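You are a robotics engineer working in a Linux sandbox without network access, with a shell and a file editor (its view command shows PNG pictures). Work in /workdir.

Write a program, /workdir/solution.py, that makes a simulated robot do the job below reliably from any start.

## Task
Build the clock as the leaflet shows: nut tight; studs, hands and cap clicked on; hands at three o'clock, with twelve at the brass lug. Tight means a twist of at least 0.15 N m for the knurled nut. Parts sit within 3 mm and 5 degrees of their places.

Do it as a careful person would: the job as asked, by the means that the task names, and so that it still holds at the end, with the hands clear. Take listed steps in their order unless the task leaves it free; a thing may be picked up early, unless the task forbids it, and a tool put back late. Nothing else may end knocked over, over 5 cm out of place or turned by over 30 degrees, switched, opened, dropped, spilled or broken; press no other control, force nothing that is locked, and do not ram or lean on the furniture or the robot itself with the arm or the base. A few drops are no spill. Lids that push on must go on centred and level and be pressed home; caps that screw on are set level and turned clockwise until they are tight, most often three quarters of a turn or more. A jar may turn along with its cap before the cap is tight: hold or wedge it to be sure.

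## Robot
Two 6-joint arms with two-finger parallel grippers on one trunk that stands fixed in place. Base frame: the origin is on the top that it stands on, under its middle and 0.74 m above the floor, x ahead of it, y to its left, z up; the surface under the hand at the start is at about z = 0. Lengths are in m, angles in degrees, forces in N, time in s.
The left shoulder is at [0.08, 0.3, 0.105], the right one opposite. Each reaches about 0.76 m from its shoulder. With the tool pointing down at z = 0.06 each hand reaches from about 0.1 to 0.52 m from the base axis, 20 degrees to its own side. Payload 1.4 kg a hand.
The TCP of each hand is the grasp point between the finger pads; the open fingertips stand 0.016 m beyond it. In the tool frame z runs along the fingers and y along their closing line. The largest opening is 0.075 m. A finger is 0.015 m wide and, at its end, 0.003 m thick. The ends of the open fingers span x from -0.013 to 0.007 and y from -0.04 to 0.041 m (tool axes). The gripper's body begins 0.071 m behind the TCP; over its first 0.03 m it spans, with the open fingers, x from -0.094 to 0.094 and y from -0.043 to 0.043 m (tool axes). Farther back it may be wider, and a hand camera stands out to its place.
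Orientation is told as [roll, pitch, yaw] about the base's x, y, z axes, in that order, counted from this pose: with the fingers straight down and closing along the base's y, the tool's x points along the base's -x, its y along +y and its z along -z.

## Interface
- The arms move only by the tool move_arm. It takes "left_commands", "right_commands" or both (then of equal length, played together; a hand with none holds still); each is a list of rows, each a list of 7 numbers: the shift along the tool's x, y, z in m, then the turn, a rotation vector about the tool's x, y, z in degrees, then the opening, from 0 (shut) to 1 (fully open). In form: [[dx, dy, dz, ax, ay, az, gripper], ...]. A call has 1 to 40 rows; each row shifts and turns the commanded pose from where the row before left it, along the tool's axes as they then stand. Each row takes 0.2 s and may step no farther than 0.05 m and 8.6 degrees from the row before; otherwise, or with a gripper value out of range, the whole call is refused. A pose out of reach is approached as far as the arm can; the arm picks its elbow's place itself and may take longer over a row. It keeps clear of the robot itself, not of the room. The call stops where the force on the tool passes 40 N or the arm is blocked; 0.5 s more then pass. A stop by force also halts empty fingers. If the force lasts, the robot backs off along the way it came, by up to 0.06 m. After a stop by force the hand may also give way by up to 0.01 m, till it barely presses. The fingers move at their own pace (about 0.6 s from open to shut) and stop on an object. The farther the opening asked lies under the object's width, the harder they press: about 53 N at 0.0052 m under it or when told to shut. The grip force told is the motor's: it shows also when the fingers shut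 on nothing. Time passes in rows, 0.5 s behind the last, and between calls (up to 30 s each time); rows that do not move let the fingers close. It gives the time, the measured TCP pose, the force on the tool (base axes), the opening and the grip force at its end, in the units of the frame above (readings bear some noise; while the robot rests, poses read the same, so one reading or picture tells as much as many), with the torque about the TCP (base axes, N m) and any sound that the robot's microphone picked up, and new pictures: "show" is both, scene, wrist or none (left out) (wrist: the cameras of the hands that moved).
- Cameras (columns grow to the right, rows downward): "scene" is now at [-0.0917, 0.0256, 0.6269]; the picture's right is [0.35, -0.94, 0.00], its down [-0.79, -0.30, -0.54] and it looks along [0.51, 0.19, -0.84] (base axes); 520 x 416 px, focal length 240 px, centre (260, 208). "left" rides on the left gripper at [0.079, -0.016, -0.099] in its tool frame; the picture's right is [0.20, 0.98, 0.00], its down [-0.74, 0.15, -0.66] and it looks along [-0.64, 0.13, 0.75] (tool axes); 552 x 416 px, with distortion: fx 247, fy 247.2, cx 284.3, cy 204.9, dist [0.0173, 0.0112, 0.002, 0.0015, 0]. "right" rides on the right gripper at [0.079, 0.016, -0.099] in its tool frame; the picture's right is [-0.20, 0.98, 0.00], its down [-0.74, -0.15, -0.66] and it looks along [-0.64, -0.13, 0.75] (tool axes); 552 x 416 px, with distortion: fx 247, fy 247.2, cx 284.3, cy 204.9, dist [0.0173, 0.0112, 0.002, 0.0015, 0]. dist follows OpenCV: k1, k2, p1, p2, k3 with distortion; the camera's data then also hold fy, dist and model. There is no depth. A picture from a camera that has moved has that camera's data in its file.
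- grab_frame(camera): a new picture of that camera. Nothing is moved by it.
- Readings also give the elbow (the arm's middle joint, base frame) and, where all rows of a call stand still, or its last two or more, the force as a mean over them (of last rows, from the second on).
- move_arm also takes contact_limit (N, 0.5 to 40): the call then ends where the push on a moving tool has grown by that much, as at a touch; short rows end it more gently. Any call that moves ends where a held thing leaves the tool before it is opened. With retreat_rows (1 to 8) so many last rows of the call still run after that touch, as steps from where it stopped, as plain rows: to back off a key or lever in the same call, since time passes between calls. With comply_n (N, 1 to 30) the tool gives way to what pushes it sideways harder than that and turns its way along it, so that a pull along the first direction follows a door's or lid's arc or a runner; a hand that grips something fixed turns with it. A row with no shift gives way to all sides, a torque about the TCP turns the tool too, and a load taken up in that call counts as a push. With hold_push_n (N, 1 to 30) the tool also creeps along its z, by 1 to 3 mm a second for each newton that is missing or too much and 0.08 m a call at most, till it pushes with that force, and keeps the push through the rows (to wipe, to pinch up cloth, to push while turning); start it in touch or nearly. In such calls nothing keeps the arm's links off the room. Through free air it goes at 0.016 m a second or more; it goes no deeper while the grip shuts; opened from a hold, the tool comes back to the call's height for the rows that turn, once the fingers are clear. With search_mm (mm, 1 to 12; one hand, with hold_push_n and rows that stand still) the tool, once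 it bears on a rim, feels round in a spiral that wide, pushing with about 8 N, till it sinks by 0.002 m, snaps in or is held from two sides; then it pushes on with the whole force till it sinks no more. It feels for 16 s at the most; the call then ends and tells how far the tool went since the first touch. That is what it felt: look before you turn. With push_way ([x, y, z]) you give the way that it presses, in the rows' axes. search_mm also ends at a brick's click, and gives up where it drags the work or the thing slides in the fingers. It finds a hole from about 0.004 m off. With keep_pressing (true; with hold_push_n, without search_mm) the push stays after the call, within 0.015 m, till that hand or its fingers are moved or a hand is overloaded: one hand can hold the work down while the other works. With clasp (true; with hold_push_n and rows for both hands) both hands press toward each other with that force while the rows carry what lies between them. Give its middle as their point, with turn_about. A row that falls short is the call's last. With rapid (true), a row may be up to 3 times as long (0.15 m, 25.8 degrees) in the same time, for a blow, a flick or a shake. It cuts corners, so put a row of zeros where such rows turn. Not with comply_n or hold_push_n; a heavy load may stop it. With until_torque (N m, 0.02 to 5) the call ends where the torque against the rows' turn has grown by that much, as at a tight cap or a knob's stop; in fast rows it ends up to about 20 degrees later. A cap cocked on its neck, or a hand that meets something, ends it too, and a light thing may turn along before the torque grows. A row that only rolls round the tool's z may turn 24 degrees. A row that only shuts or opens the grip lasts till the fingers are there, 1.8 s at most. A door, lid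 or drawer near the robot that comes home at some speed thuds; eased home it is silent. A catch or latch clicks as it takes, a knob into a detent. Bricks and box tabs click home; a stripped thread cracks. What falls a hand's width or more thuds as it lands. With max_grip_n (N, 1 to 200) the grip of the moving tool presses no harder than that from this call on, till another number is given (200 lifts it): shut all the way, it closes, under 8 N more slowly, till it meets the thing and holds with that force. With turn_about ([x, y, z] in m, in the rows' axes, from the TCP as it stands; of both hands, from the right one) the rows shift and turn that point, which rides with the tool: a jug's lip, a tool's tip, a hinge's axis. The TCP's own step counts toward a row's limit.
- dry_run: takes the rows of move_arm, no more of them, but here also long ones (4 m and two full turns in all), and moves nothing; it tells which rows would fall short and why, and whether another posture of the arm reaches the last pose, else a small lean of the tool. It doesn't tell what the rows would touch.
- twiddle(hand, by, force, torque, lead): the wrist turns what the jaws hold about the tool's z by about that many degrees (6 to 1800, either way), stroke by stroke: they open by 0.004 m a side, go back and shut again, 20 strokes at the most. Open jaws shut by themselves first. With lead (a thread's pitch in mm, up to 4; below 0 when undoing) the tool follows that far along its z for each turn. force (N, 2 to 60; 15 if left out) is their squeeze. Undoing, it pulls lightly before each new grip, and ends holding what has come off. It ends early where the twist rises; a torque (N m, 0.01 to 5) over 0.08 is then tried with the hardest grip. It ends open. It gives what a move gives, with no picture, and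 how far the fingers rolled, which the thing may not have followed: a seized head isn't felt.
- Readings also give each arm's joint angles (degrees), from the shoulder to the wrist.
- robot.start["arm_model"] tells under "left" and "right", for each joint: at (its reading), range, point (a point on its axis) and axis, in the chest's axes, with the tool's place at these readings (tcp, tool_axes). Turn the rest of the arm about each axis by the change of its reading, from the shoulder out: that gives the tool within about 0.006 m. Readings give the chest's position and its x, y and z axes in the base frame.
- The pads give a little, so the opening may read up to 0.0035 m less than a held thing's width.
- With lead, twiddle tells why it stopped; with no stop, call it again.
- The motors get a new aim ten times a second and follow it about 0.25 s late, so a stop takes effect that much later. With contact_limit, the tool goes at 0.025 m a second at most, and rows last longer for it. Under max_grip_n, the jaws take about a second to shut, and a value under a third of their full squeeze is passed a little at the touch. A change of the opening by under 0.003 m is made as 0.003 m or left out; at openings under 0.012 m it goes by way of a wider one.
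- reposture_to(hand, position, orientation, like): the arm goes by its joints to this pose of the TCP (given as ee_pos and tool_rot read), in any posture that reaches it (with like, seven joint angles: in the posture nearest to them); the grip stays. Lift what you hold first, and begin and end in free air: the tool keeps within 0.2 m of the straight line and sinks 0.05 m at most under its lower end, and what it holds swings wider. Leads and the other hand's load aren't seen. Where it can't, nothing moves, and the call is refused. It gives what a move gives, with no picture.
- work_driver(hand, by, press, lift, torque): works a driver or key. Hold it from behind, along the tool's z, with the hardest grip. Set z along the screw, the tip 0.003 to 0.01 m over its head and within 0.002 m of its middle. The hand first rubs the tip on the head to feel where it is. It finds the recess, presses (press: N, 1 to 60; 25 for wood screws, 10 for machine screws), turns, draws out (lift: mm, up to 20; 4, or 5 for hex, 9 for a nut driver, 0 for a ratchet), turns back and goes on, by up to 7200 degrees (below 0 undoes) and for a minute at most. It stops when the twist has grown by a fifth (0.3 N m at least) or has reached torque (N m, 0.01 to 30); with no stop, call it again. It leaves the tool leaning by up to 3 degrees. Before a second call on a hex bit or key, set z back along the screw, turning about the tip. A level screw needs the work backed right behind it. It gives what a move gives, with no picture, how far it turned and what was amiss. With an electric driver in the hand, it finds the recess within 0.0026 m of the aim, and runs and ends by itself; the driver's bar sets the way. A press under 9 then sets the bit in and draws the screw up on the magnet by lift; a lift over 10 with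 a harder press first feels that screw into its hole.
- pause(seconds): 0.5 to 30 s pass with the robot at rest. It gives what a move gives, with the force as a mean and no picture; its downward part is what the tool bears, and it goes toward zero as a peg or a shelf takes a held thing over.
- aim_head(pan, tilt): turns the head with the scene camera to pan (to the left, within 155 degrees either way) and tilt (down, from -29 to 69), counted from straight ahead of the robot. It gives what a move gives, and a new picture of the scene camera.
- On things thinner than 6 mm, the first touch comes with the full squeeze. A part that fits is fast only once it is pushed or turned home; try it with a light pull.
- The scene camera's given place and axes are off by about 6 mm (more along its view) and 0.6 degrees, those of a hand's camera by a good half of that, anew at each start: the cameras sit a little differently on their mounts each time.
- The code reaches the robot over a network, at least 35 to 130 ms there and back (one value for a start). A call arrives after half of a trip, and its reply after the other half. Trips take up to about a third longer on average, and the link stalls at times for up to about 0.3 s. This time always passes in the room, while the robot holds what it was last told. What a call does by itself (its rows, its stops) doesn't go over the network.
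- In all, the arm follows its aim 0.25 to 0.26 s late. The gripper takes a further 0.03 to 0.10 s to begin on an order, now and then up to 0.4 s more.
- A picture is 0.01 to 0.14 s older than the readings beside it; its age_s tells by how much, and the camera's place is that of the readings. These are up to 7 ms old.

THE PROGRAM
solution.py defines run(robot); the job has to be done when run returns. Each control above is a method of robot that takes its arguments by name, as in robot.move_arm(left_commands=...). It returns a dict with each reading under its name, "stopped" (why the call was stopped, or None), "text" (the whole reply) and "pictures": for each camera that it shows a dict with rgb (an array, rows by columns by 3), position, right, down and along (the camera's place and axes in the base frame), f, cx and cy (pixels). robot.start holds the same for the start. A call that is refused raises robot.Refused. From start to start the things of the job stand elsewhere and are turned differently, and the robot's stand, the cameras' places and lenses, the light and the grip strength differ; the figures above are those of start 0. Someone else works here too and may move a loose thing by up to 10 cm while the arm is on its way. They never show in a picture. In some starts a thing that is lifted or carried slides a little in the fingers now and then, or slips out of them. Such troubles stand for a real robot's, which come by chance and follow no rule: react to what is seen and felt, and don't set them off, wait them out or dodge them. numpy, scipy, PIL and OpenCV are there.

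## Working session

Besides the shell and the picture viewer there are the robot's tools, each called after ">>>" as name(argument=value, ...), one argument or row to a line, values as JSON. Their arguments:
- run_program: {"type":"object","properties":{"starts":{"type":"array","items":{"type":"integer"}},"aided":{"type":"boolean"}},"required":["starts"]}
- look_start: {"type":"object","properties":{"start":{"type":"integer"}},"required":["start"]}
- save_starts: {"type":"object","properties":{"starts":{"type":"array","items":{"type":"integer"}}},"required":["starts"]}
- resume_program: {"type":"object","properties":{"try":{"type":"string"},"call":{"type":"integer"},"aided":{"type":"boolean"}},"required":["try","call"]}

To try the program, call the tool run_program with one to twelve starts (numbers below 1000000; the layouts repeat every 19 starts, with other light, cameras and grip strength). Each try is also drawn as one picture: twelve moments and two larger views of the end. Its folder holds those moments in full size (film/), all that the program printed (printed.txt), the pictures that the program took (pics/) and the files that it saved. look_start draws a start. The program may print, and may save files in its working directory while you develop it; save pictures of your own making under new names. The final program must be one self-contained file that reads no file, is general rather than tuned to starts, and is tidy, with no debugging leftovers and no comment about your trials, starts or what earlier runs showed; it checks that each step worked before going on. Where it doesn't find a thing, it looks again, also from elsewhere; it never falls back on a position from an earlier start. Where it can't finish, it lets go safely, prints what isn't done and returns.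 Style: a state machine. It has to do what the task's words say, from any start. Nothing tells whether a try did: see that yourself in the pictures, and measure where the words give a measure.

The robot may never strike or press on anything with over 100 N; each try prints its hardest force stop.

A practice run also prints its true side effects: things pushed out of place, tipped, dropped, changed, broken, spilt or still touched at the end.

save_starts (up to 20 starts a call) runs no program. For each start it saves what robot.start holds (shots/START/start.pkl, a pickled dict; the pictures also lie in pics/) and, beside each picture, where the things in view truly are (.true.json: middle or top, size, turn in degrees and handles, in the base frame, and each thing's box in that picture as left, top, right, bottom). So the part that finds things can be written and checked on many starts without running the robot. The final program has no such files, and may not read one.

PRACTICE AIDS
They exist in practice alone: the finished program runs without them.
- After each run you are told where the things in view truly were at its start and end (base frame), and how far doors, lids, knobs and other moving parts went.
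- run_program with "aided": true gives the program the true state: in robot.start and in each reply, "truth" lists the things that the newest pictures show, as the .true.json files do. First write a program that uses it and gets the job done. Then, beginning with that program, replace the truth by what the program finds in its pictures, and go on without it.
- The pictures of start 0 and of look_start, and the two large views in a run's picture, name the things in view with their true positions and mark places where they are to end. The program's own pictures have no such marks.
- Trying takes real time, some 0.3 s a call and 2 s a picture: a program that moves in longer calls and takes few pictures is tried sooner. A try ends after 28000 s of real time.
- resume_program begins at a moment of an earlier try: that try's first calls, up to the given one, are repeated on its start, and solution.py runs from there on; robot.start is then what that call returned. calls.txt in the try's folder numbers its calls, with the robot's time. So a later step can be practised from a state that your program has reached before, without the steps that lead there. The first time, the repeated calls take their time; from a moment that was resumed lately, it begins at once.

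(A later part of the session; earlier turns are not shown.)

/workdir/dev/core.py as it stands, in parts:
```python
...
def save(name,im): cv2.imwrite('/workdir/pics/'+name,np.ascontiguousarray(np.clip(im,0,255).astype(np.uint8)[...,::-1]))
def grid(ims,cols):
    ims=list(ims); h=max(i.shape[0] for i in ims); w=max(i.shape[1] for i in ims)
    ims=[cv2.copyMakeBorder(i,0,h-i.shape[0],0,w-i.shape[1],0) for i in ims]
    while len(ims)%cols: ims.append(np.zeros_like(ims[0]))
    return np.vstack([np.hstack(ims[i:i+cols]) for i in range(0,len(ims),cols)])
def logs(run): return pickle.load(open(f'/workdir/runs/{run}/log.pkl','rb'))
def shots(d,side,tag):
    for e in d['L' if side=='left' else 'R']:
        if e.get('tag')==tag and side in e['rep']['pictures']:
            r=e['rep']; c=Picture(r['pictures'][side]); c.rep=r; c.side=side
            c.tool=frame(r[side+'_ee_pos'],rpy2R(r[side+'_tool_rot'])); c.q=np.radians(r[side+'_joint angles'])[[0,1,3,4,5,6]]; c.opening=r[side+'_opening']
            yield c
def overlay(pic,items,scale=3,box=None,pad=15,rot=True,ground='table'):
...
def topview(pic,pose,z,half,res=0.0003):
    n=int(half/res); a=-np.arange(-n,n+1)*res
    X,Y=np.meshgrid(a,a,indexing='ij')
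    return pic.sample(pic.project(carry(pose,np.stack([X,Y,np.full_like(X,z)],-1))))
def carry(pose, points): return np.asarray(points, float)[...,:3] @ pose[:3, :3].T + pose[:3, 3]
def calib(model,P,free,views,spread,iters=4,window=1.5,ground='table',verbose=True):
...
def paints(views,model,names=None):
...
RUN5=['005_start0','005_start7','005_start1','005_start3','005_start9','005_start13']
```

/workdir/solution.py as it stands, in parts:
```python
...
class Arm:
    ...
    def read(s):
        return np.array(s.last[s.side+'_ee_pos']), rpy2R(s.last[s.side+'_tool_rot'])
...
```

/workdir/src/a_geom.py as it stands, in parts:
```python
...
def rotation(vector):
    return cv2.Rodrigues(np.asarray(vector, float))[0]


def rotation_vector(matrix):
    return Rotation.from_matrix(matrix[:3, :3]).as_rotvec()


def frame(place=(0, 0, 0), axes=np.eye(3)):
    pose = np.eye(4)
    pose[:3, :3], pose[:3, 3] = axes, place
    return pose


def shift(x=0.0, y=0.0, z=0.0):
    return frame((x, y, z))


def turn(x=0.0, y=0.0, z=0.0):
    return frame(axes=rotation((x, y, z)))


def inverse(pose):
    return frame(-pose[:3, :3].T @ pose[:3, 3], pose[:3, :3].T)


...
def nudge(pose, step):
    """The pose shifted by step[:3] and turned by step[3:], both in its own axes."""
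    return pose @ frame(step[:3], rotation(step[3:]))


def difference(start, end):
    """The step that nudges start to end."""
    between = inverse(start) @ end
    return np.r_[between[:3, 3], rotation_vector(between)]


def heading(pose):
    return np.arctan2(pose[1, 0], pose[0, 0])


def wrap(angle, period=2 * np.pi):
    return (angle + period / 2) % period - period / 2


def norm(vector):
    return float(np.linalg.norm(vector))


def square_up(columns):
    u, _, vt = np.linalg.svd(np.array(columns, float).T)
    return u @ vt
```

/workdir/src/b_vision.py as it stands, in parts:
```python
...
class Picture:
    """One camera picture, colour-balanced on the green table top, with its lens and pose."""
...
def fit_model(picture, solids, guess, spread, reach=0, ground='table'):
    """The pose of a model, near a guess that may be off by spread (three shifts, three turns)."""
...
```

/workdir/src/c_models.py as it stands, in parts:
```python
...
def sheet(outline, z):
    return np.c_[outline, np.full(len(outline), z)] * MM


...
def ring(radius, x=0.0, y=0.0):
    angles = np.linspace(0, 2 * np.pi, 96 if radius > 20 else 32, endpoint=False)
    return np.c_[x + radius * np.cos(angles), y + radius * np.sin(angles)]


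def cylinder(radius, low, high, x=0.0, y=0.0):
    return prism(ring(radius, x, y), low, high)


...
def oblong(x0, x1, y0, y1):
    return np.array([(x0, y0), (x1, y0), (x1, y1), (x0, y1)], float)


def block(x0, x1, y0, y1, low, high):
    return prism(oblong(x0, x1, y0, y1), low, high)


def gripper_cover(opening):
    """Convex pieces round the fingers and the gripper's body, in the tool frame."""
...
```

View /workdir/pics/a.png

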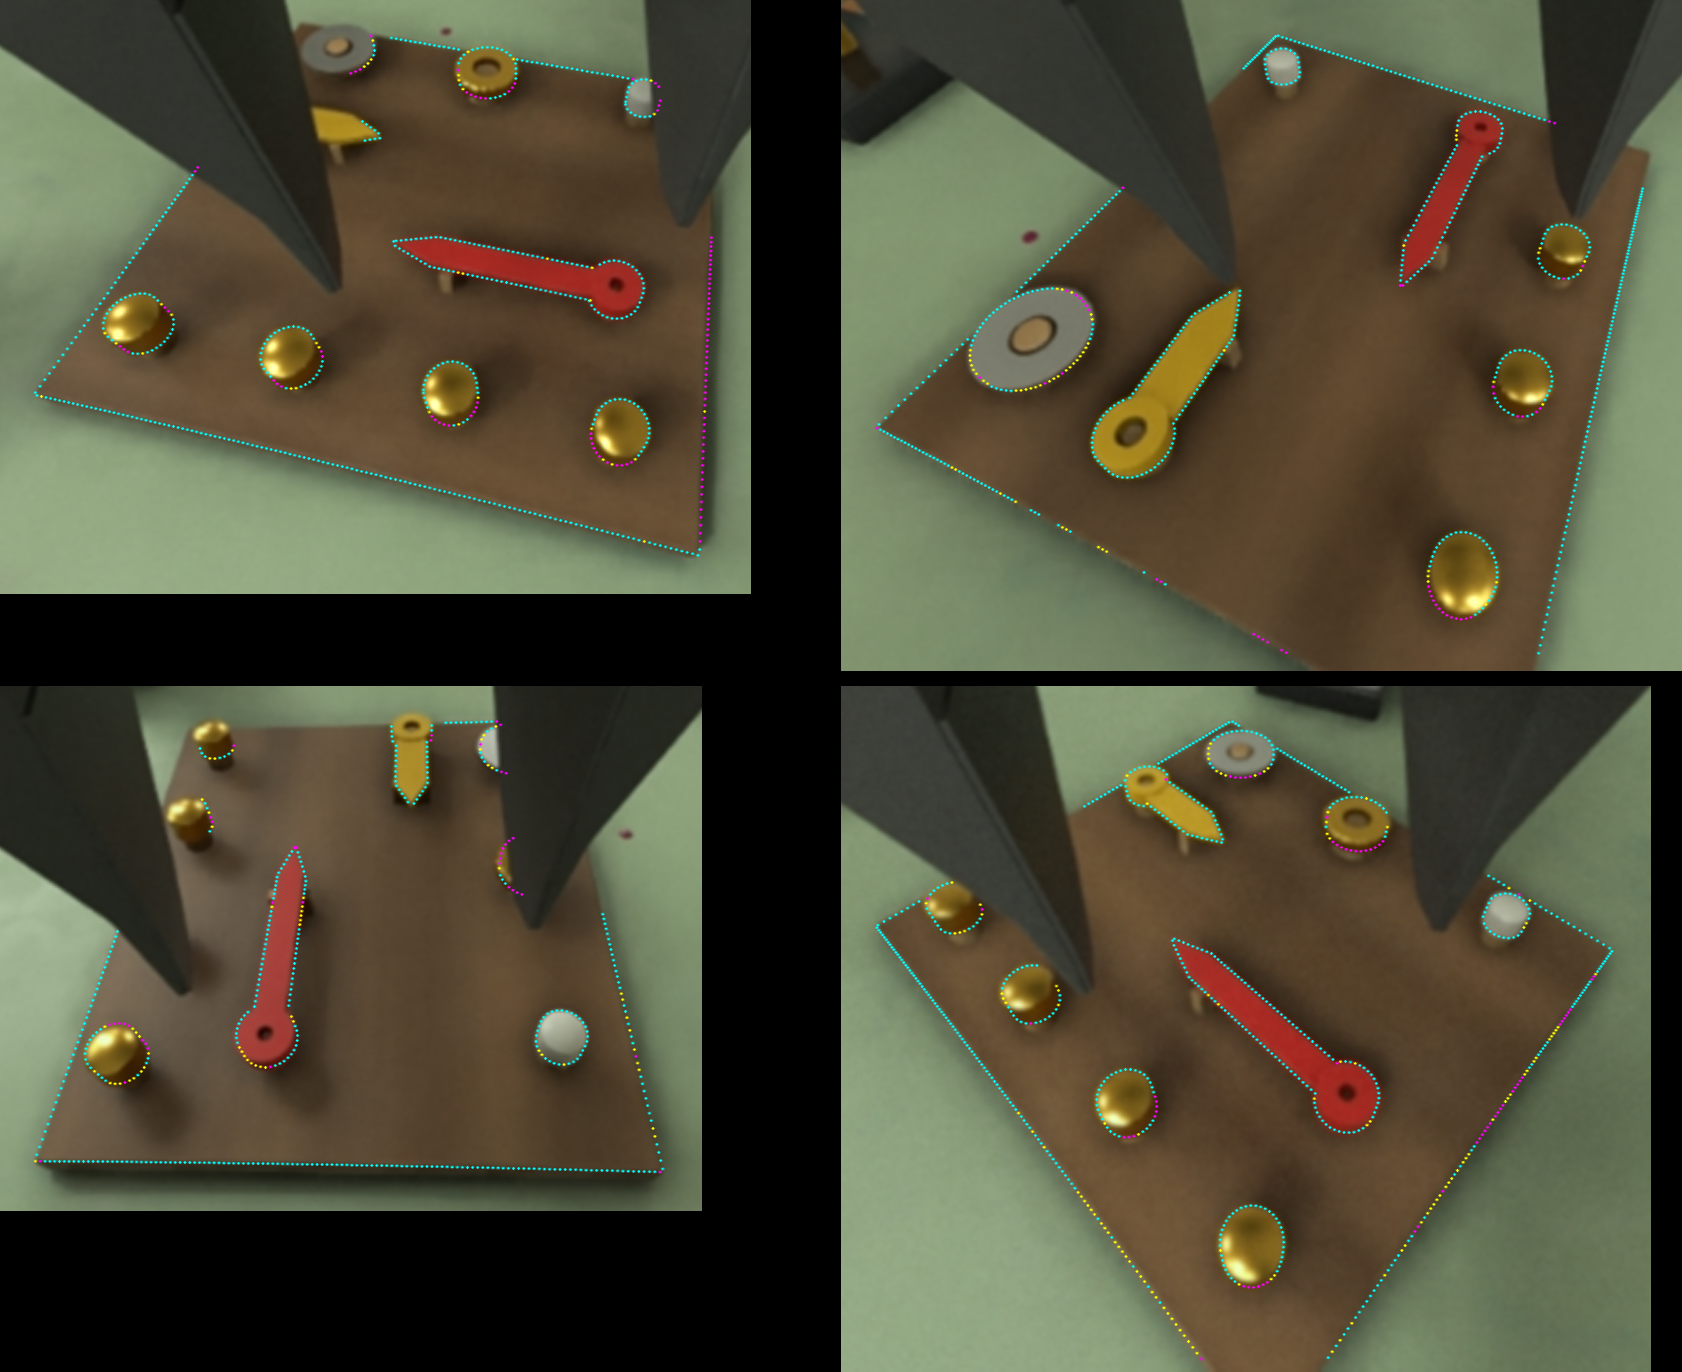

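```bash
cd /workdir/dev; cat > t7.py <<'EOF'
from core import *
def fmodel(P,p=None):
    globals().update(P)
    S=[Solid(cylinder(R,30,38),'blue')]
    for x,y in ((pr,0),(-pr,0),(0,pr),(0,-pr)): S.append(Solid(sheet(ring(hr,x,y),38),'hole'))
    S.append(Solid(sheet(ring(20),38),'white',False)); S.append(Solid(sheet(ring(cr),38),'black'))
    return S
P=dict(R=85,pr=64,hr=3.5,cr=5.5)
PAINT.update(blue=np.array([20,52,72.]),hole=np.array([38,42,33.]),white=np.array([145,148,135.]),orange=np.array([150,95,45.]))
views=[]
for run in RUN5:
    d=logs(run); T={t['name']:t for t in d['start']['truth']}; t=T['poured clock face']
    G=shift(*t['centre'][:2])@turn(z=(t['yaw']+90)*DEG)
    for k,p in enumerate(shots(d,'left','face')):
        p.cover=[carry(p.tool,x) for x in gripper_cover(p.opening)]
        f=max((fit_model(p,fmodel(P),G@turn(z=a*DEG),[.01,.01,.01,.03,.03,.03],reach=45) for a in (-6,-3,0,3,6)),key=lambda f:f.quality)
        print(round(f.quality,2),round((heading(f.pose)-heading(G))/DEG,1),end=' | ')
        p._slopes=None; views.append([p,f.pose])
    print()
P=calib(fmodel,P,['pr','hr','cr'],views,[.005]*3+[.03]*3,4,2.0)
paints(views,lambda p:fmodel(P))
ims=[overlay(p,[(fmodel(P),v)],2.5) for p,v in [views[i] for i in (1,3)]]+[topview(views[0][0],views[0][1],0.038,0.09)*1.3]
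def mmodel(P,p=None):
    globals().update(P)
    S=[Solid(block(x0,x1,-w,w,0,h),'black'),Solid(sheet(np.array([(t1,0),(t0,tw),(t0,-tw)]),h),'white'),
       Solid(sheet(oblong(l0,l1,ly0,ly1),h),'grey'),Solid(sheet(oblong(l0,l1,oy,ly0),h),'orange'),
       Solid(cylinder(r1,h,z1),'gold'),Solid(cylinder(r2,z1,z2),'white'),Solid(cylinder(r3,z2,z3),'steel')]
    return S
PAINT.update(gold=np.array([125,100,30.]),steel=np.array([90,92,85.]))
P=dict(x0=-36,x1=28,w=28,h=16,t1=24,t0=14,tw=6,l0=-32,l1=-19,ly0=-14,ly1=24,oy=-24,r1=5,z1=36,r2=3.5,z2=44,r3=2,z3=53)
views=[]
for run in RUN5:
    d=logs(run); T={t['name']:t for t in d['start']['truth']}; t=T['clock movement']
    G=shift(*t['centre'][:2])@turn(z=(t['yaw']+90)*DEG)@shift(0.004)
    for k,p in enumerate(shots(d,'right','movement')):
        p.cover=[carry(p.tool,x) for x in gripper_cover(p.opening)]
        f=max((fit_model(p,mmodel(P),G@turn(z=a*DEG),[.01,.01,.01,.03,.03,.03],reach=45) for a in (-6,0,6)),key=lambda f:f.quality)
        print(round(f.quality,2),end=' | ')
        p._slopes=None; views.append([p,f.pose])
P=calib(mmodel,P,[k for k in P if k not in ('w','z3')],views,[.005]*3+[.03]*3,10,2.5)
paints(views,lambda p:mmodel(P))
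ims+=[overlay(p,[(mmodel(P),v)],5) for p,v in [views[i] for i in (1,2,5)]]
save('a.png',grid(ims,3))
EOF
python t7.py
```

```text
0.98 -0.6 | 0.65 -0.3 | 0.92 -1.0 | 
0.98 -5.5 | 0.93 -5.1 | 0.83 -5.4 | 
0.98 -2.8 | 0.96 -2.9 | 0.95 -3.2 | 
0.98 -1.8 | 0.93 -2.0 | 0.9 3.1 | 
0.96 0.5 | 0.88 0.9 | 0.97 0.5 | 
0.97 -2.3 | 0.94 -2.0 | 0.84 -2.1 | 
q 0.919 0.65 {'pr': 64.29, 'hr': 3.57, 'cr': 5.32}
q 0.935 0.65 {'pr': 64.34, 'hr': 3.59, 'cr': 5.29}
blue [[32, 50, 68], [35, 59, 83], [42, 66, 90]]
hole [[4, 12, 13], [16, 21, 20], [31, 42, 36]]
white [[82, 88, 84], [92, 99, 96], [107, 115, 111]]
black [[13, 13, 13], [16, 16, 17], [26, 26, 24]]
0.68 | 0.72 | 0.73 | 0.71 | 0.77 | 0.76 | 0.7 | 0.8 | 0.74 | 0.78 | 0.71 | 0.65 | 0.84 | 0.73 | q 0.732 0.65 {'x0': -36.37, 'x1': 27.82, 'h': 16.07, 't1': 25.5, 't0': 15.5, 'tw': 7.5, 'l0': -33.5, 'l1': -19.88, 'ly0': -12.86, 'ly1': 25.26, 'oy': -25.5, 'r1': 5.07, 'z1': 34.89, 'r2': 3.36, 'z2': 42.5, 'r3': 1.74}
q 0.933 0.86 {'x0': -36.45, 'x1': 27.91, 'h': 15.97, 't1': 26.43, 't0': 15.52, 'tw': 7.32, 'l0': -34.63, 'l1': -19.86, 'ly0': -12.95, 'ly1': 25.34, 'oy': -25.52, 'r1': 5.07, 'z1': 34.71, 'r2': 3.36, 'z2': 41.48, 'r3': 1.79}
black [[38, 38, 34], [42, 42, 38], [44, 45, 40]]
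white [[102, 102, 83], [156, 161, 139], [174, 179, 162]]
grey [[96, 101, 95], [101, 107, 102], [106, 111, 106]]
orange [[131, 87, 38], [134, 91, 46], [140, 95, 48]]
gold [[101, 80, 25], [118, 94, 32], [130, 110, 41]]
steel [[73, 80, 63], [78, 83, 68], [87, 95, 75]]
```

View /workdir/pics/a.png

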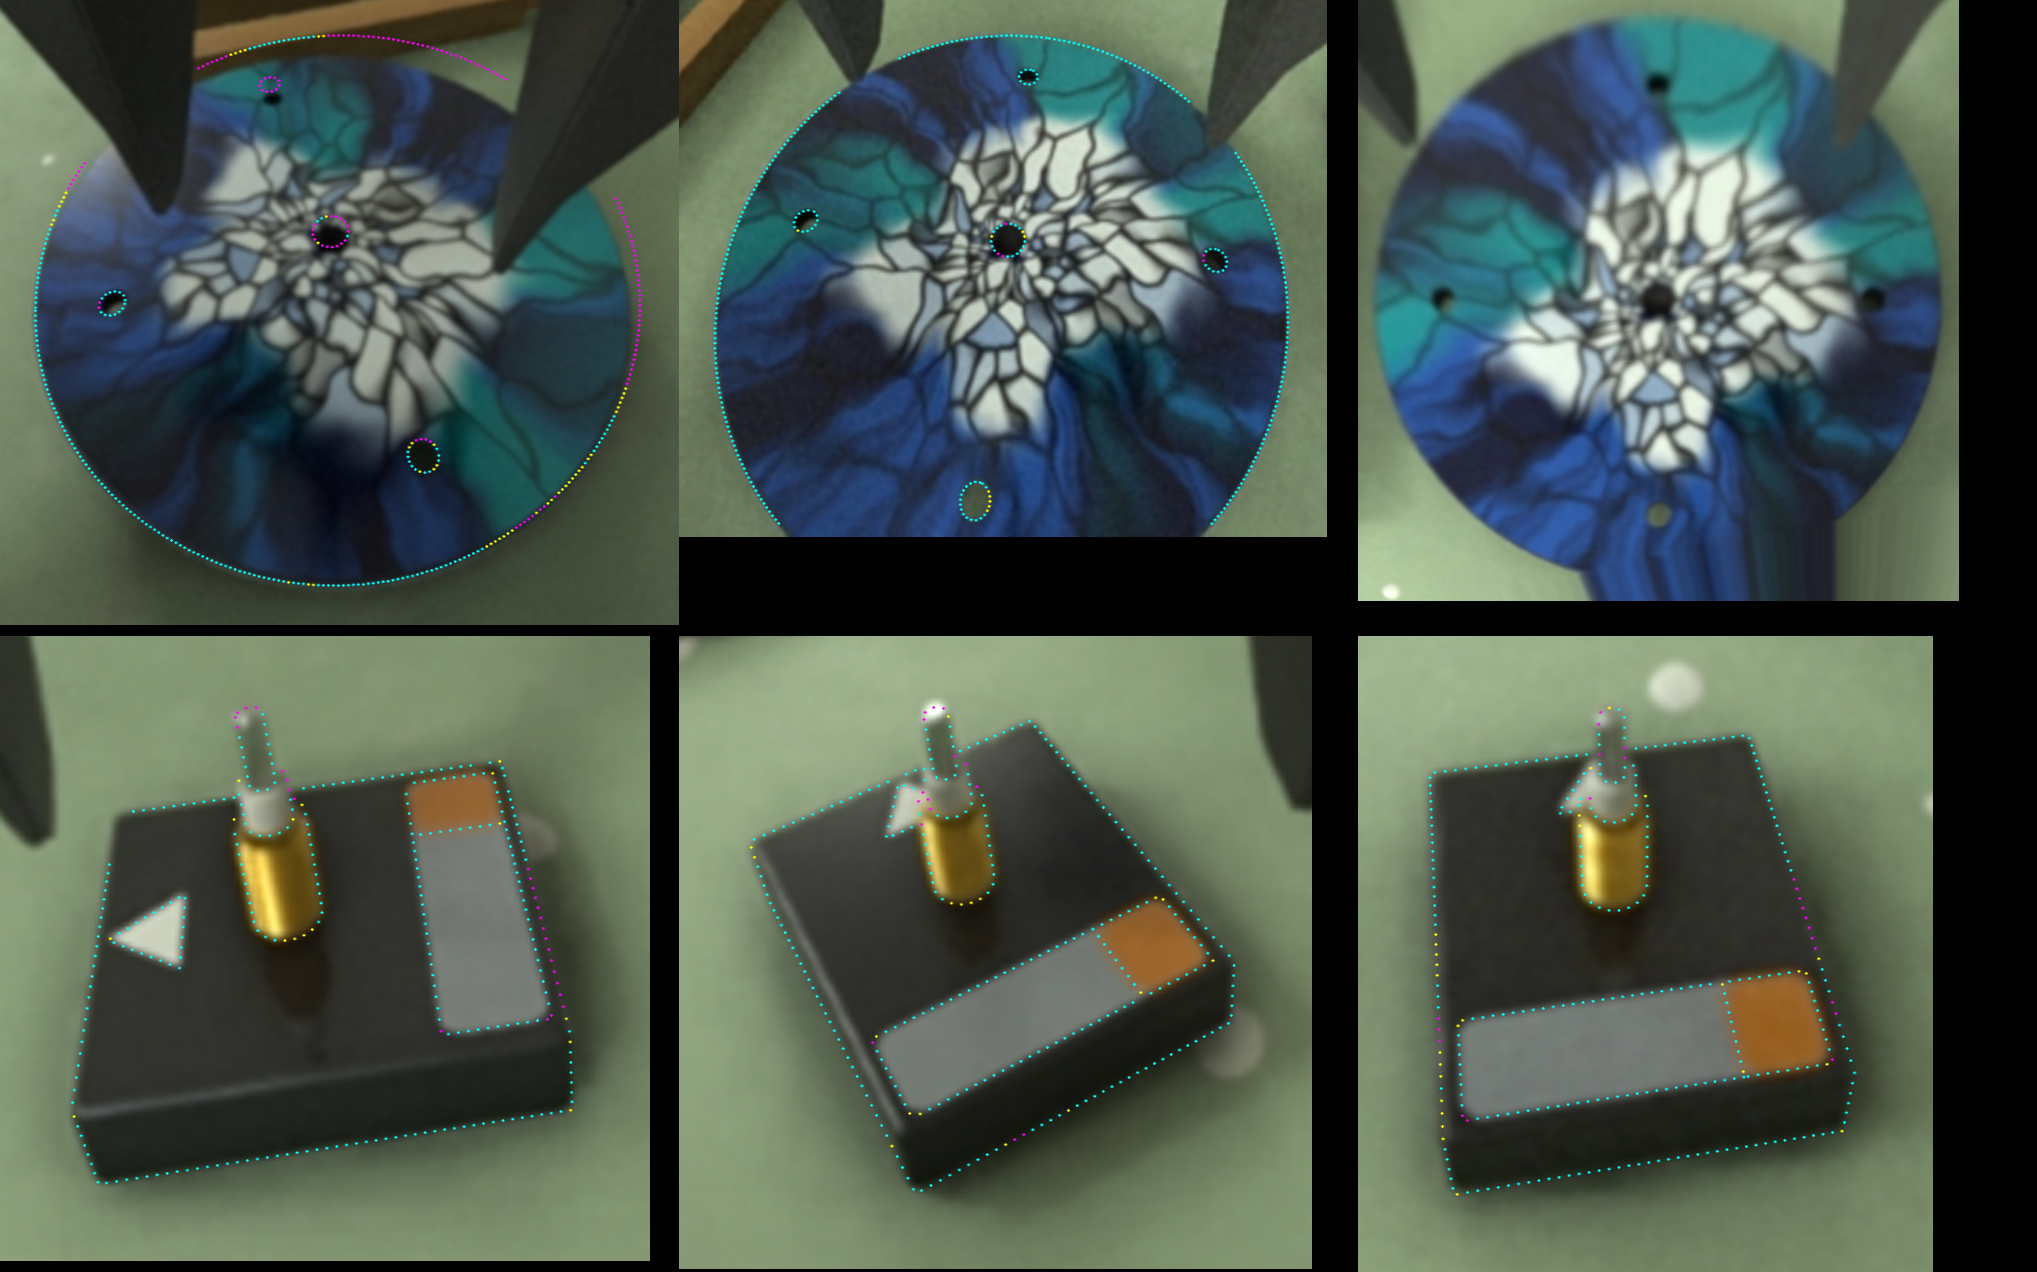

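```bash
cd /workdir; cat > src/c_models.py <<'EOF'

# ---------------------------------------------------------------- what the things look like (sizes in mm)

PAINT = {name: np.array(rgb, float) for name, rgb in dict(
    table=(118, 135, 103), wood=(132, 109, 69), wall=(104, 93, 60), floor=(100, 80, 50), dark=(44, 33, 22),
    grey=(120, 122, 109), brass=(112, 85, 24), black=(42, 43, 38), blue=(28, 54, 76), hole=(30, 33, 27),
    board=(83, 65, 43), edge=(60, 56, 38), white=(155, 159, 142), steel=(85, 89, 78), red=(145, 43, 35),
    yellow=(165, 138, 40), orange=(134, 91, 46)).items()}

FLOOR, RIM, FACE_TOP, PIN_TOP, SHAFT_TOP = 10, 26, 34, 41, 63
PINS = [(64, 0), (0, -64), (-64, 0), (0, 64)]
FINGERTIP = 15


def sheet(outline, z):
    return np.c_[outline, np.full(len(outline), z)] * MM


def prism(outline, low, high):
    return np.vstack([sheet(outline, low), sheet(outline, high)])


def ring(radius, x=0.0, y=0.0):
    angles = np.linspace(0, 2 * np.pi, 96 if radius > 20 else 32, endpoint=False)
    return np.c_[x + radius * np.cos(angles), y + radius * np.sin(angles)]


def oblong(x0, x1, y0, y1):
    return np.array([(x0, y0), (x1, y0), (x1, y1), (x0, y1)], float)


def cylinder(radius, low, high, x=0.0, y=0.0):
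    return prism(ring(radius, x, y), low, high)


def domed(radius, low, shoulder, top_radius, top, x=0.0, y=0.0):
    return np.vstack([cylinder(radius, low, shoulder, x, y), sheet(ring(top_radius, x, y), top)])


def block(x0, x1, y0, y1, low, high):
    return prism(oblong(x0, x1, y0, y1), low, high)


def placed(solids, pose):
    return [solid._replace(corners=carry(pose, solid.corners)) for solid in solids]


def untraced(solids):
    return [solid._replace(traced=False) for solid in solids]


def clock_hand(paint, length, shoulder, half_width):
    outline = np.array([(0, -half_width), (shoulder, -half_width), (length, 0), (shoulder, half_width),
                        (0, half_width)])
    return [Solid(prism(outline, 2, 4.7), paint), Solid(cylinder(8, 0, 6), paint)]


CLAMPS = ([Solid(sheet(oblong(70, 112, -13, 13), 2.5), 'brass')]
          + [Solid(sheet(oblong(84, 116, 12.8 * side, 28.8 * side), 7.5), 'grey') for side in (-1, 1)]
          + [Solid(carry(turn(z=angle * DEG), sheet(oblong(73, 89, -16, 16), 7.5)), 'grey')
             for angle in (60, 180, 300)])
TUB = [Solid(cylinder(72, 0, RIM), 'wall', False), Solid(sheet(ring(60), RIM), 'floor', False)]
GUIDES = [Solid(block(x0 * along - 4, 36.1 * along - 4, y0 * across, 32.2 * across, FLOOR + 0.5, 13.6), 'dark')
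          for along in (-1, 1) for across in (-1, 1) for x0, y0 in ((32.7, 15.2), (20.8, 28.7))]
RIM_BAND = [Solid(sheet(np.vstack([ring(72), [(72, 0), (56.7, 0)], ring(56.7)[::-1]]), RIM), 'wood')]
CASE_PINS = [Solid(domed(2.8, RIM, PIN_TOP - 0.5, 1.8, PIN_TOP + 0.5, x, y), 'brass') for x, y in PINS]
CASE = CLAMPS + TUB + GUIDES + RIM_BAND + CASE_PINS
BOARD = [Solid(block(-90, 90, -81.5, 81.5, 0, 7), 'edge', False),
         Solid(sheet(oblong(-90, 90, -81.5, 81.5), 7), 'board')]
MOVEMENT_BOX = [Solid(block(-36.3, 28, -28, 28, 0, 16), 'black'),
                Solid(sheet(np.array([(26.4, 0), (15.5, 7.3), (15.5, -7.3)]), 16), 'white'),
                Solid(sheet(oblong(-34.6, -19.9, -13, 25.4), 16), 'grey'),
                Solid(sheet(oblong(-34.6, -19.9, -25.5, -13), 16), 'orange')]
SPINDLE = [Solid(cylinder(5.05, 16, 35), 'brass'), Solid(cylinder(3.4, 35, 42), 'white'),
           Solid(cylinder(1.8, 42, 53), 'steel')]
MOVEMENT = MOVEMENT_BOX + SPINDLE
FACE = ([Solid(cylinder(85, 0, 8), 'blue')] + [Solid(sheet(ring(3.6, x, y), 8), 'hole') for x, y in PINS]
        + [Solid(sheet(ring(20), 8), 'white', False), Solid(sheet(ring(5.3), 8), 'hole')])
WASHER = [Solid(cylinder(14, 0, 3), 'steel', False), Solid(sheet(ring(14), 3), 'grey')]
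NUT = [Solid(cylinder(11.3, 0, 6), 'brass')]
STUD = [Solid(domed(6.8, 0, 8.8, 5.5, 10), 'brass')]
HOUR_HAND = clock_hand('yellow', 42, 30, 6)
MINUTE_HAND = clock_hand('red', 68, 55.5, 4.5)
CAP = [Solid(domed(6.2, 0, 6.7, 5.1, 8.3), 'white')]


def fingertips(opening):
    """The ends of both fingers, in the tool frame."""
    corners = [(6.5, 0, 13.5), (5, 0, 15), (-5.4, 0, 15), (6.5, 2.4, 13.5), (5, 2.4, 15), (-5.4, 2.4, 15),
               (6.5, 0, -10), (-26.8, 0, -10), (5.9, 7, -10), (-26.8, 9, -10)]
    return [Solid(np.array([(x, side * (opening / 2 / MM + 0.2 + y), z) for x, y, z in corners]) * MM, 'black')
            for side in (-1, 1)]


def gripper_shape(opening, tips=True):
    """Convex pieces of the gripper, in the tool frame."""
    pieces = [block(-90, 20, -65, 65, -100, -58)]
    sections = [(-10, -28, 9), (-30, -46, 16), (-60, -60, 27)]
    for side in (-1, 1):
        for pair in zip(sections, sections[1:]):
            pieces.append(np.array([(x, side * (opening / 2 / MM + y), z) for z, far, thick in pair
                                    for x in (7, far) for y in (0, thick)]) * MM)
    return pieces + [solid.corners for solid in fingertips(opening) if tips]

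EOF
cat > src/d_arm.py <<'EOF'

# ---------------------------------------------------------------- the arms and their calibration

POSE_UNITS = np.array([MM, MM, MM, DEG, DEG, DEG])
FULL_OPENING = 0.075


def upright(tip, yaw, lean=0.0):
    """The tool pose with the fingertips at tip, the camera looking along yaw, the fingers leaning that way."""
    return frame(tip) @ turn(z=yaw) @ turn(y=-lean) @ frame(axes=TOOL_DOWN) @ shift(z=-FINGERTIP * MM)


def tip_of(tool):
    return carry(tool, (0, 0, FINGERTIP * MM))


class Arm:
    """One arm. Poses are true poses: `errors` holds what is known of how its readings are off
    (six joint offsets, a shift of the whole arm, and the shift and turn of its camera's mount)."""

    ERROR_SPREAD = np.r_[np.array([0.6, 0.7, 0.7, 3, 3, 3]) * DEG, [4 * MM] * 6, [0.4 * DEG] * 3]

    def __init__(self, robot, side):
        self.robot, self.side, self.reply = robot, side, robot.start
        model, chest = robot.start['arm_model'][side], np.array(robot.start['chest position'])
        self.real = [i for i, axis in enumerate(model['axis']) if norm(axis) > 0.5]
        self.first = np.radians(model['at'])[self.real]
        self.limits = np.radians(model['range'])[self.real]
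        self.pivots = np.array(model['point'])[self.real] + chest
        self.axes = np.array([np.array(model['axis'][i]) / norm(model['axis'][i]) for i in self.real])
        self.first_tool = frame(np.array(model['tcp']) + chest, square_up(model['tool_axes']))
        self.mount = inverse(self.read_tool()) @ Picture(robot.start['pictures'][side]).pose
        self.errors = np.zeros(15)
        self.aim = self.read_tool()
        self.grip = 1.0
        self.joints = self.first
        self._note(robot.start)

    # -- kinematics

    def chain(self, joints):
        """The tool pose at these joint angles, and the Jacobian."""
        axes, place = np.eye(3), np.zeros(3)
        pivots, directions = np.empty((6, 3)), np.empty((6, 3))
        for i in range(6):
            pivots[i], directions[i] = axes @ self.pivots[i] + place, axes @ self.axes[i]
            axes = axes @ rotation(self.axes[i] * (joints[i] - self.first[i]))
            place = pivots[i] - axes @ self.pivots[i]
        tool = frame(place, axes) @ self.first_tool
        return tool, np.vstack([np.cross(directions, tool[:3, 3] - pivots).T, directions.T])

    def unchain(self, tool, joints):
        """Joint angles near the given ones that give this tool pose, or None."""
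        for _ in range(40):
            now, jacobian = self.chain(joints)
            miss = np.r_[tool[:3, 3] - now[:3, 3], rotation_vector(tool @ now.T)]
            if np.abs(miss).max() < 2e-5:
                return joints
            step = jacobian.T @ np.linalg.solve(jacobian @ jacobian.T + 1e-6 * np.eye(6), miss)
            joints = joints + step * min(1, 0.4 / np.abs(step).max())
        return None

    def _offsets(self, joints, errors):
        """Joint offsets, with the wrist's sag under the gripper's weight, and the arm's shift."""
        tool, jacobian = self.chain(joints)
        lever = -(jacobian[2] + np.cross(jacobian[3:].T, tool[:3, :3] @ (-0.044, 0, -0.1))[:, 2])
        sag = np.array([0, 0, 0, 0.1, 0.05, 0]) * lever
        drift = self.chain(self.first + errors[:6])[0][:3, 3] - self.first_tool[:3, 3]
        return errors[:6] + sag, errors[6:9] - drift

    def tool_at(self, joints, errors=None):
        offsets, moved = self._offsets(joints, self.errors if errors is None else errors)
        return frame(moved) @ self.chain(joints + offsets)[0]

    def camera_at(self, joints, errors):
        return self.tool_at(joints, errors) @ nudge(np.eye(4), errors[9:]) @ self.mount

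    def solve(self, tool, seed=None):
        """The joint readings at which the tool truly has this pose, or None."""
        joints = self.joints if seed is None else seed
        for _ in range(2):
            offsets, moved = self._offsets(joints, self.errors)
            joints = self.unchain(frame(-moved) @ tool, joints + offsets)
            if joints is None:
                return None
            joints = joints - offsets
        return joints

    def margin(self, joints):
        """How far the joints are from their nearest limit."""
        if joints is None:
            return -np.pi
        return float(np.minimum(joints - self.limits[:, 0], self.limits[:, 1] - joints).min())

    def posture(self, tool):
        """The joint readings for a pose that has the fingers pointing roughly down."""
        away = tool[:2, 3] - self.pivots[0, :2]
        bearing = np.arctan2(away[1], away[0])
        roll = wrap(np.arctan2(-tool[1, 0], -tool[0, 0]) - bearing)
        return self.solve(tool, np.array([bearing * self.axes[0, 2], 0.4, 1.5, 1.1, 1.57, roll * self.axes[5, 2]]))

    # -- readings

    def read_tool(self):
        angles = Rotation.from_euler('xyz', self.reply[self.side + '_tool_rot'], degrees=True)
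        return frame(self.reply[self.side + '_ee_pos'], angles.as_matrix() @ TOOL_DOWN)

    def _note(self, reply):
        self.reply = reply
        rough = np.radians(reply[self.side + '_joint angles'])[self.real]
        exact = self.unchain(self.read_tool(), rough)
        self.joints = rough if exact is None else exact

    @property
    def tool(self):
        return self.tool_at(self.joints)

    @property
    def opening(self):
        return self.reply[self.side + '_opening']

    def look(self):
        reply = self.robot.grab_frame(camera=self.side)
        picture = Picture(reply['pictures'][self.side])
        picture.joints, picture.pose = self.joints, self.camera_at(self.joints, self.errors)
        picture.cover = [carry(self.tool, piece) for piece in gripper_shape(self.opening)]
        return picture

    # -- moving

    def run(self, aims, rest=1, **options):
        """Send the arm through these poses of its readings. Tells whether it went all the way."""
        rows, last = [], self.aim
        for aim in aims:
            step = difference(last, aim)
            pieces = int(max(norm(step[:3]) / 0.045, norm(step[3:]) / (8.3 * DEG))) + 1
            for piece in range(1, pieces + 1):
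                rows.append(nudge(last, step * piece / pieces))
            last = aim
        rows += [last] * rest
        for first in range(0, len(rows), 40):
            commands = []
            for row in rows[first:first + 40]:
                step = difference(self.aim, row)
                commands.append([*map(float, step[:3]), *map(float, np.degrees(step[3:])), self.grip])
                self.aim = row
            self._note(self.robot.move_arm(**{self.side + '_commands': commands}, **options))
            if self.reply['stopped'] or 'out of reach' in self.reply['text']:
                self.aim = self.read_tool()
                return False
        if 'hold_push_n' in options:
            self.aim = self.read_tool()
        return True

    def glide(self, tool, pace=0.02, **options):
        """Go straight to a pose near by."""
        joints = self.solve(tool)
        if self.margin(joints) < 0:
            return False
        step = difference(self.aim, self.chain(joints)[0])
        count = int(max(norm(step[:3]) / pace, norm(step[3:]) / (6 * DEG))) + 1
        return self.run([nudge(self.aim, step * i / count) for i in range(1, count + 1)], **options)

    def swing(self, joints, **options):
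        """Go to a posture by way of the joints, and no lower than the straight line."""
        start, ends = self.joints, (self.chain(self.joints)[0], self.chain(joints)[0])
        step = difference(*ends)
        count = int(max(norm(step[:3]) / 0.022, np.abs(joints - start).max() / (5.5 * DEG))) + 2
        aims = []
        for share in np.arange(1, count + 1) / count:
            share = share - 0.6 * np.sin(2 * np.pi * share) / (2 * np.pi)
            between = start + (joints - start) * share
            aim = self.chain(between)[0]
            raised = shift(z=max(0, ends[0][2, 3] * (1 - share) + ends[1][2, 3] * share - aim[2, 3])) @ aim
            aims.append(raised if self.margin(self.unchain(raised, between)) > 2 * DEG else aim)
        return self.run(aims, **options)

    def settle(self, tool, within=0.5 * MM, tries=4):
        """Take up the slack of the soft joints until the tool stands at the pose."""
        for _ in range(tries):
            miss = difference(self.tool, tool)
            if norm(miss[:3]) < within and norm(miss[3:]) < max(0.5 * DEG, 10 * within):
                break
            joints = self.solve(tool)
            if self.margin(joints) < 0 or not self.run([nudge(self.aim, difference(self.read_tool(), self.chain(joints)[0]))]):
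                break

    def set_grip(self, width, **options):
        self.grip = float(np.clip(width / FULL_OPENING, 0, 1))
        return self.run([], rest=3, **options)


class Calibration:
    """A Kalman filter over both arms' errors and the places of the things that stand still."""

    def __init__(self, arms):
        self.arms = {arm.side: (arm, slice(15 * i, 15 * i + 15)) for i, arm in enumerate(arms)}
        self.state = np.zeros(30)
        self.doubt = np.diag(np.tile(Arm.ERROR_SPREAD, 2) ** 2)
        self.marks = {}

    def add_mark(self, name, pose):
        """Start, or start again, to follow a thing that lies flat on the table."""
        if name not in self.marks:
            self.marks[name] = slice(len(self.state), len(self.state) + 3)
            self.state, self.doubt = np.pad(self.state, (0, 3)), np.pad(self.doubt, (0, 3))
        at = self.marks[name]
        self.state[at] = *pose[:2, 3], heading(pose)
        self.doubt[at], self.doubt[:, at] = 0, 0
        self.doubt[at, at] = np.diag([15 * MM, 15 * MM, 4 * DEG]) ** 2

    def mark(self, name, state=None):
        x, y, yaw = (self.state if state is None else state)[self.marks[name]]
        return shift(x, y) @ turn(z=yaw)

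    def _update(self, misfit, noise):
        state = self.state
        for _ in range(2):
            now = misfit(state)
            rates = np.array([misfit(state + 1e-5 * unit) - now for unit in np.eye(len(state))]).T / 1e-5
            spread = rates @ self.doubt @ rates.T + noise
            gain = self.doubt @ rates.T @ np.linalg.inv(spread)
            surprise = now + rates @ (self.state - state)
            state = self.state - gain @ surprise
        if surprise @ np.linalg.solve(spread, surprise) > 60:
            return False
        self.state, self.doubt = state, self.doubt - gain @ spread @ gain.T
        for arm, at in self.arms.values():
            arm.errors = self.state[at].copy()
        return True

    def saw_mark(self, arm, name, picture, fit):
        at, seen = self.arms[arm.side][1], inverse(picture.pose) @ fit.pose
        noise = np.linalg.inv(fit.weight + np.eye(6)) + np.diag(([0.5, 0.5, 0.3, 0.15, 0.15, 0.2] * POSE_UNITS) ** 2)
        return self._update(lambda state: difference(self.mark(name, state),
                                                     arm.camera_at(picture.joints, state[at]) @ seen), noise)

    def saw_fingers(self, arm, picture, fit):
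        at, seen = self.arms[arm.side][1], inverse(picture.pose) @ fit.pose
        noise = 2 * np.linalg.inv(fit.weight[:3, :3] + np.eye(3)) + np.eye(3) * (0.15 * MM) ** 2
        return self._update(lambda state: (nudge(np.eye(4), state[at][9:]) @ arm.mount @ seen)[:3, 3], noise)

EOF
cat > dev/build.sh <<'EOF'
#!/bin/bash
# usage: build.sh extra.py...   -> solution.py = src/*.py + extras
cd /workdir; cat src/*.py "$@" > solution.py; python -c "import ast;ast.parse(open('/workdir/solution.py').read())"
EOF
chmod +x dev/build.sh
python - <<'EOF'
import sys; sys.path.insert(0,'/workdir/dev')
from core import *
st=logs('005_start0')['start']
for s in ('left','right'):
    m=st['arm_model'][s]; print(s,m['axis'],m['point'],m['at'])
print(st['text'][-1500:])
EOF
```

```text
left [[0.0, 0.0, -1.0], [0.0067, 1.0, 0.0], [0.0, 0.0, 0.0], [0.0067, 1.0, 0.0], [0.0067, 1.0, 0.0], [0.9997, -0.0067, -0.0232], [0.0232, 0.0044, 0.9997]] [[0.06, 0.3, -0.0409], [0.08, 0.2998, 0.0], [0.08, 0.2998, 0.0], [0.1945, 0.2991, 0.2379], [0.4467, 0.2974, 0.245], [0.4845, 0.2972, 0.1701], [0.4441, 0.2973, 0.1357]] [0.38, 25.71, 0.0, 76.44, 79.17, 89.74, 0.33]
right [[0.0, 0.0, 1.0], [-0.0066, 1.0, 0.0], [0.0, 0.0, 0.0], [-0.0066, 1.0, 0.0], [-0.0066, 1.0, 0.0], [-0.9996, -0.0066, 0.0284], [-0.0284, 0.0043, -0.9996]] [[0.06, -0.3, -0.0409], [0.08, -0.2998, 0.0], [0.08, -0.2998, 0.0], [0.1972, -0.2991, 0.2366], [0.4489, -0.2974, 0.253], [0.4863, -0.2972, 0.1779], [0.4458, -0.2973, 0.1437]] [0.38, 26.36, 0.0, 73.68, 81.59, 89.74, -0.47]
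time_s: 0.0
left_ee_pos: [0.3971, 0.2967, 0.1109]
left_tool_rot: [-0.3, 1.3, 0.0]
left_force: [-0.2, 0.2, -0.7]
left_ft_torque: [-0.04, 0.01, -0.02]
left_opening: 0.0749
left_finger_force: 0.0
left_joint angles: [0.4, 25.7, 0.0, 76.4, 79.2, 89.7, 0.3]
left_elbow: [0.195, 0.2991, 0.3432]
right_ee_pos: [0.398, -0.2975, 0.119]
right_tool_rot: [0.3, 1.6, 0.8]
right_force: [0.2, -0.6, 0.4]
right_ft_torque: [-0.02, 0.0, -0.06]
right_opening: 0.0749
right_finger_force: 0.1
right_joint angles: [0.4, 26.4, 0.0, 73.7, 81.6, 89.7, -0.5]
right_elbow: [0.1971, -0.2991, 0.3418]
chest position: [-0.0001, -0.0002, 0.1049]
chest axes: [[1.0, 0.0, 0.0], [0.0, 1.0, 0.0], [0.0, 0.0, 1.0]]
head pan, tilt: [20.6, 57.3]
```

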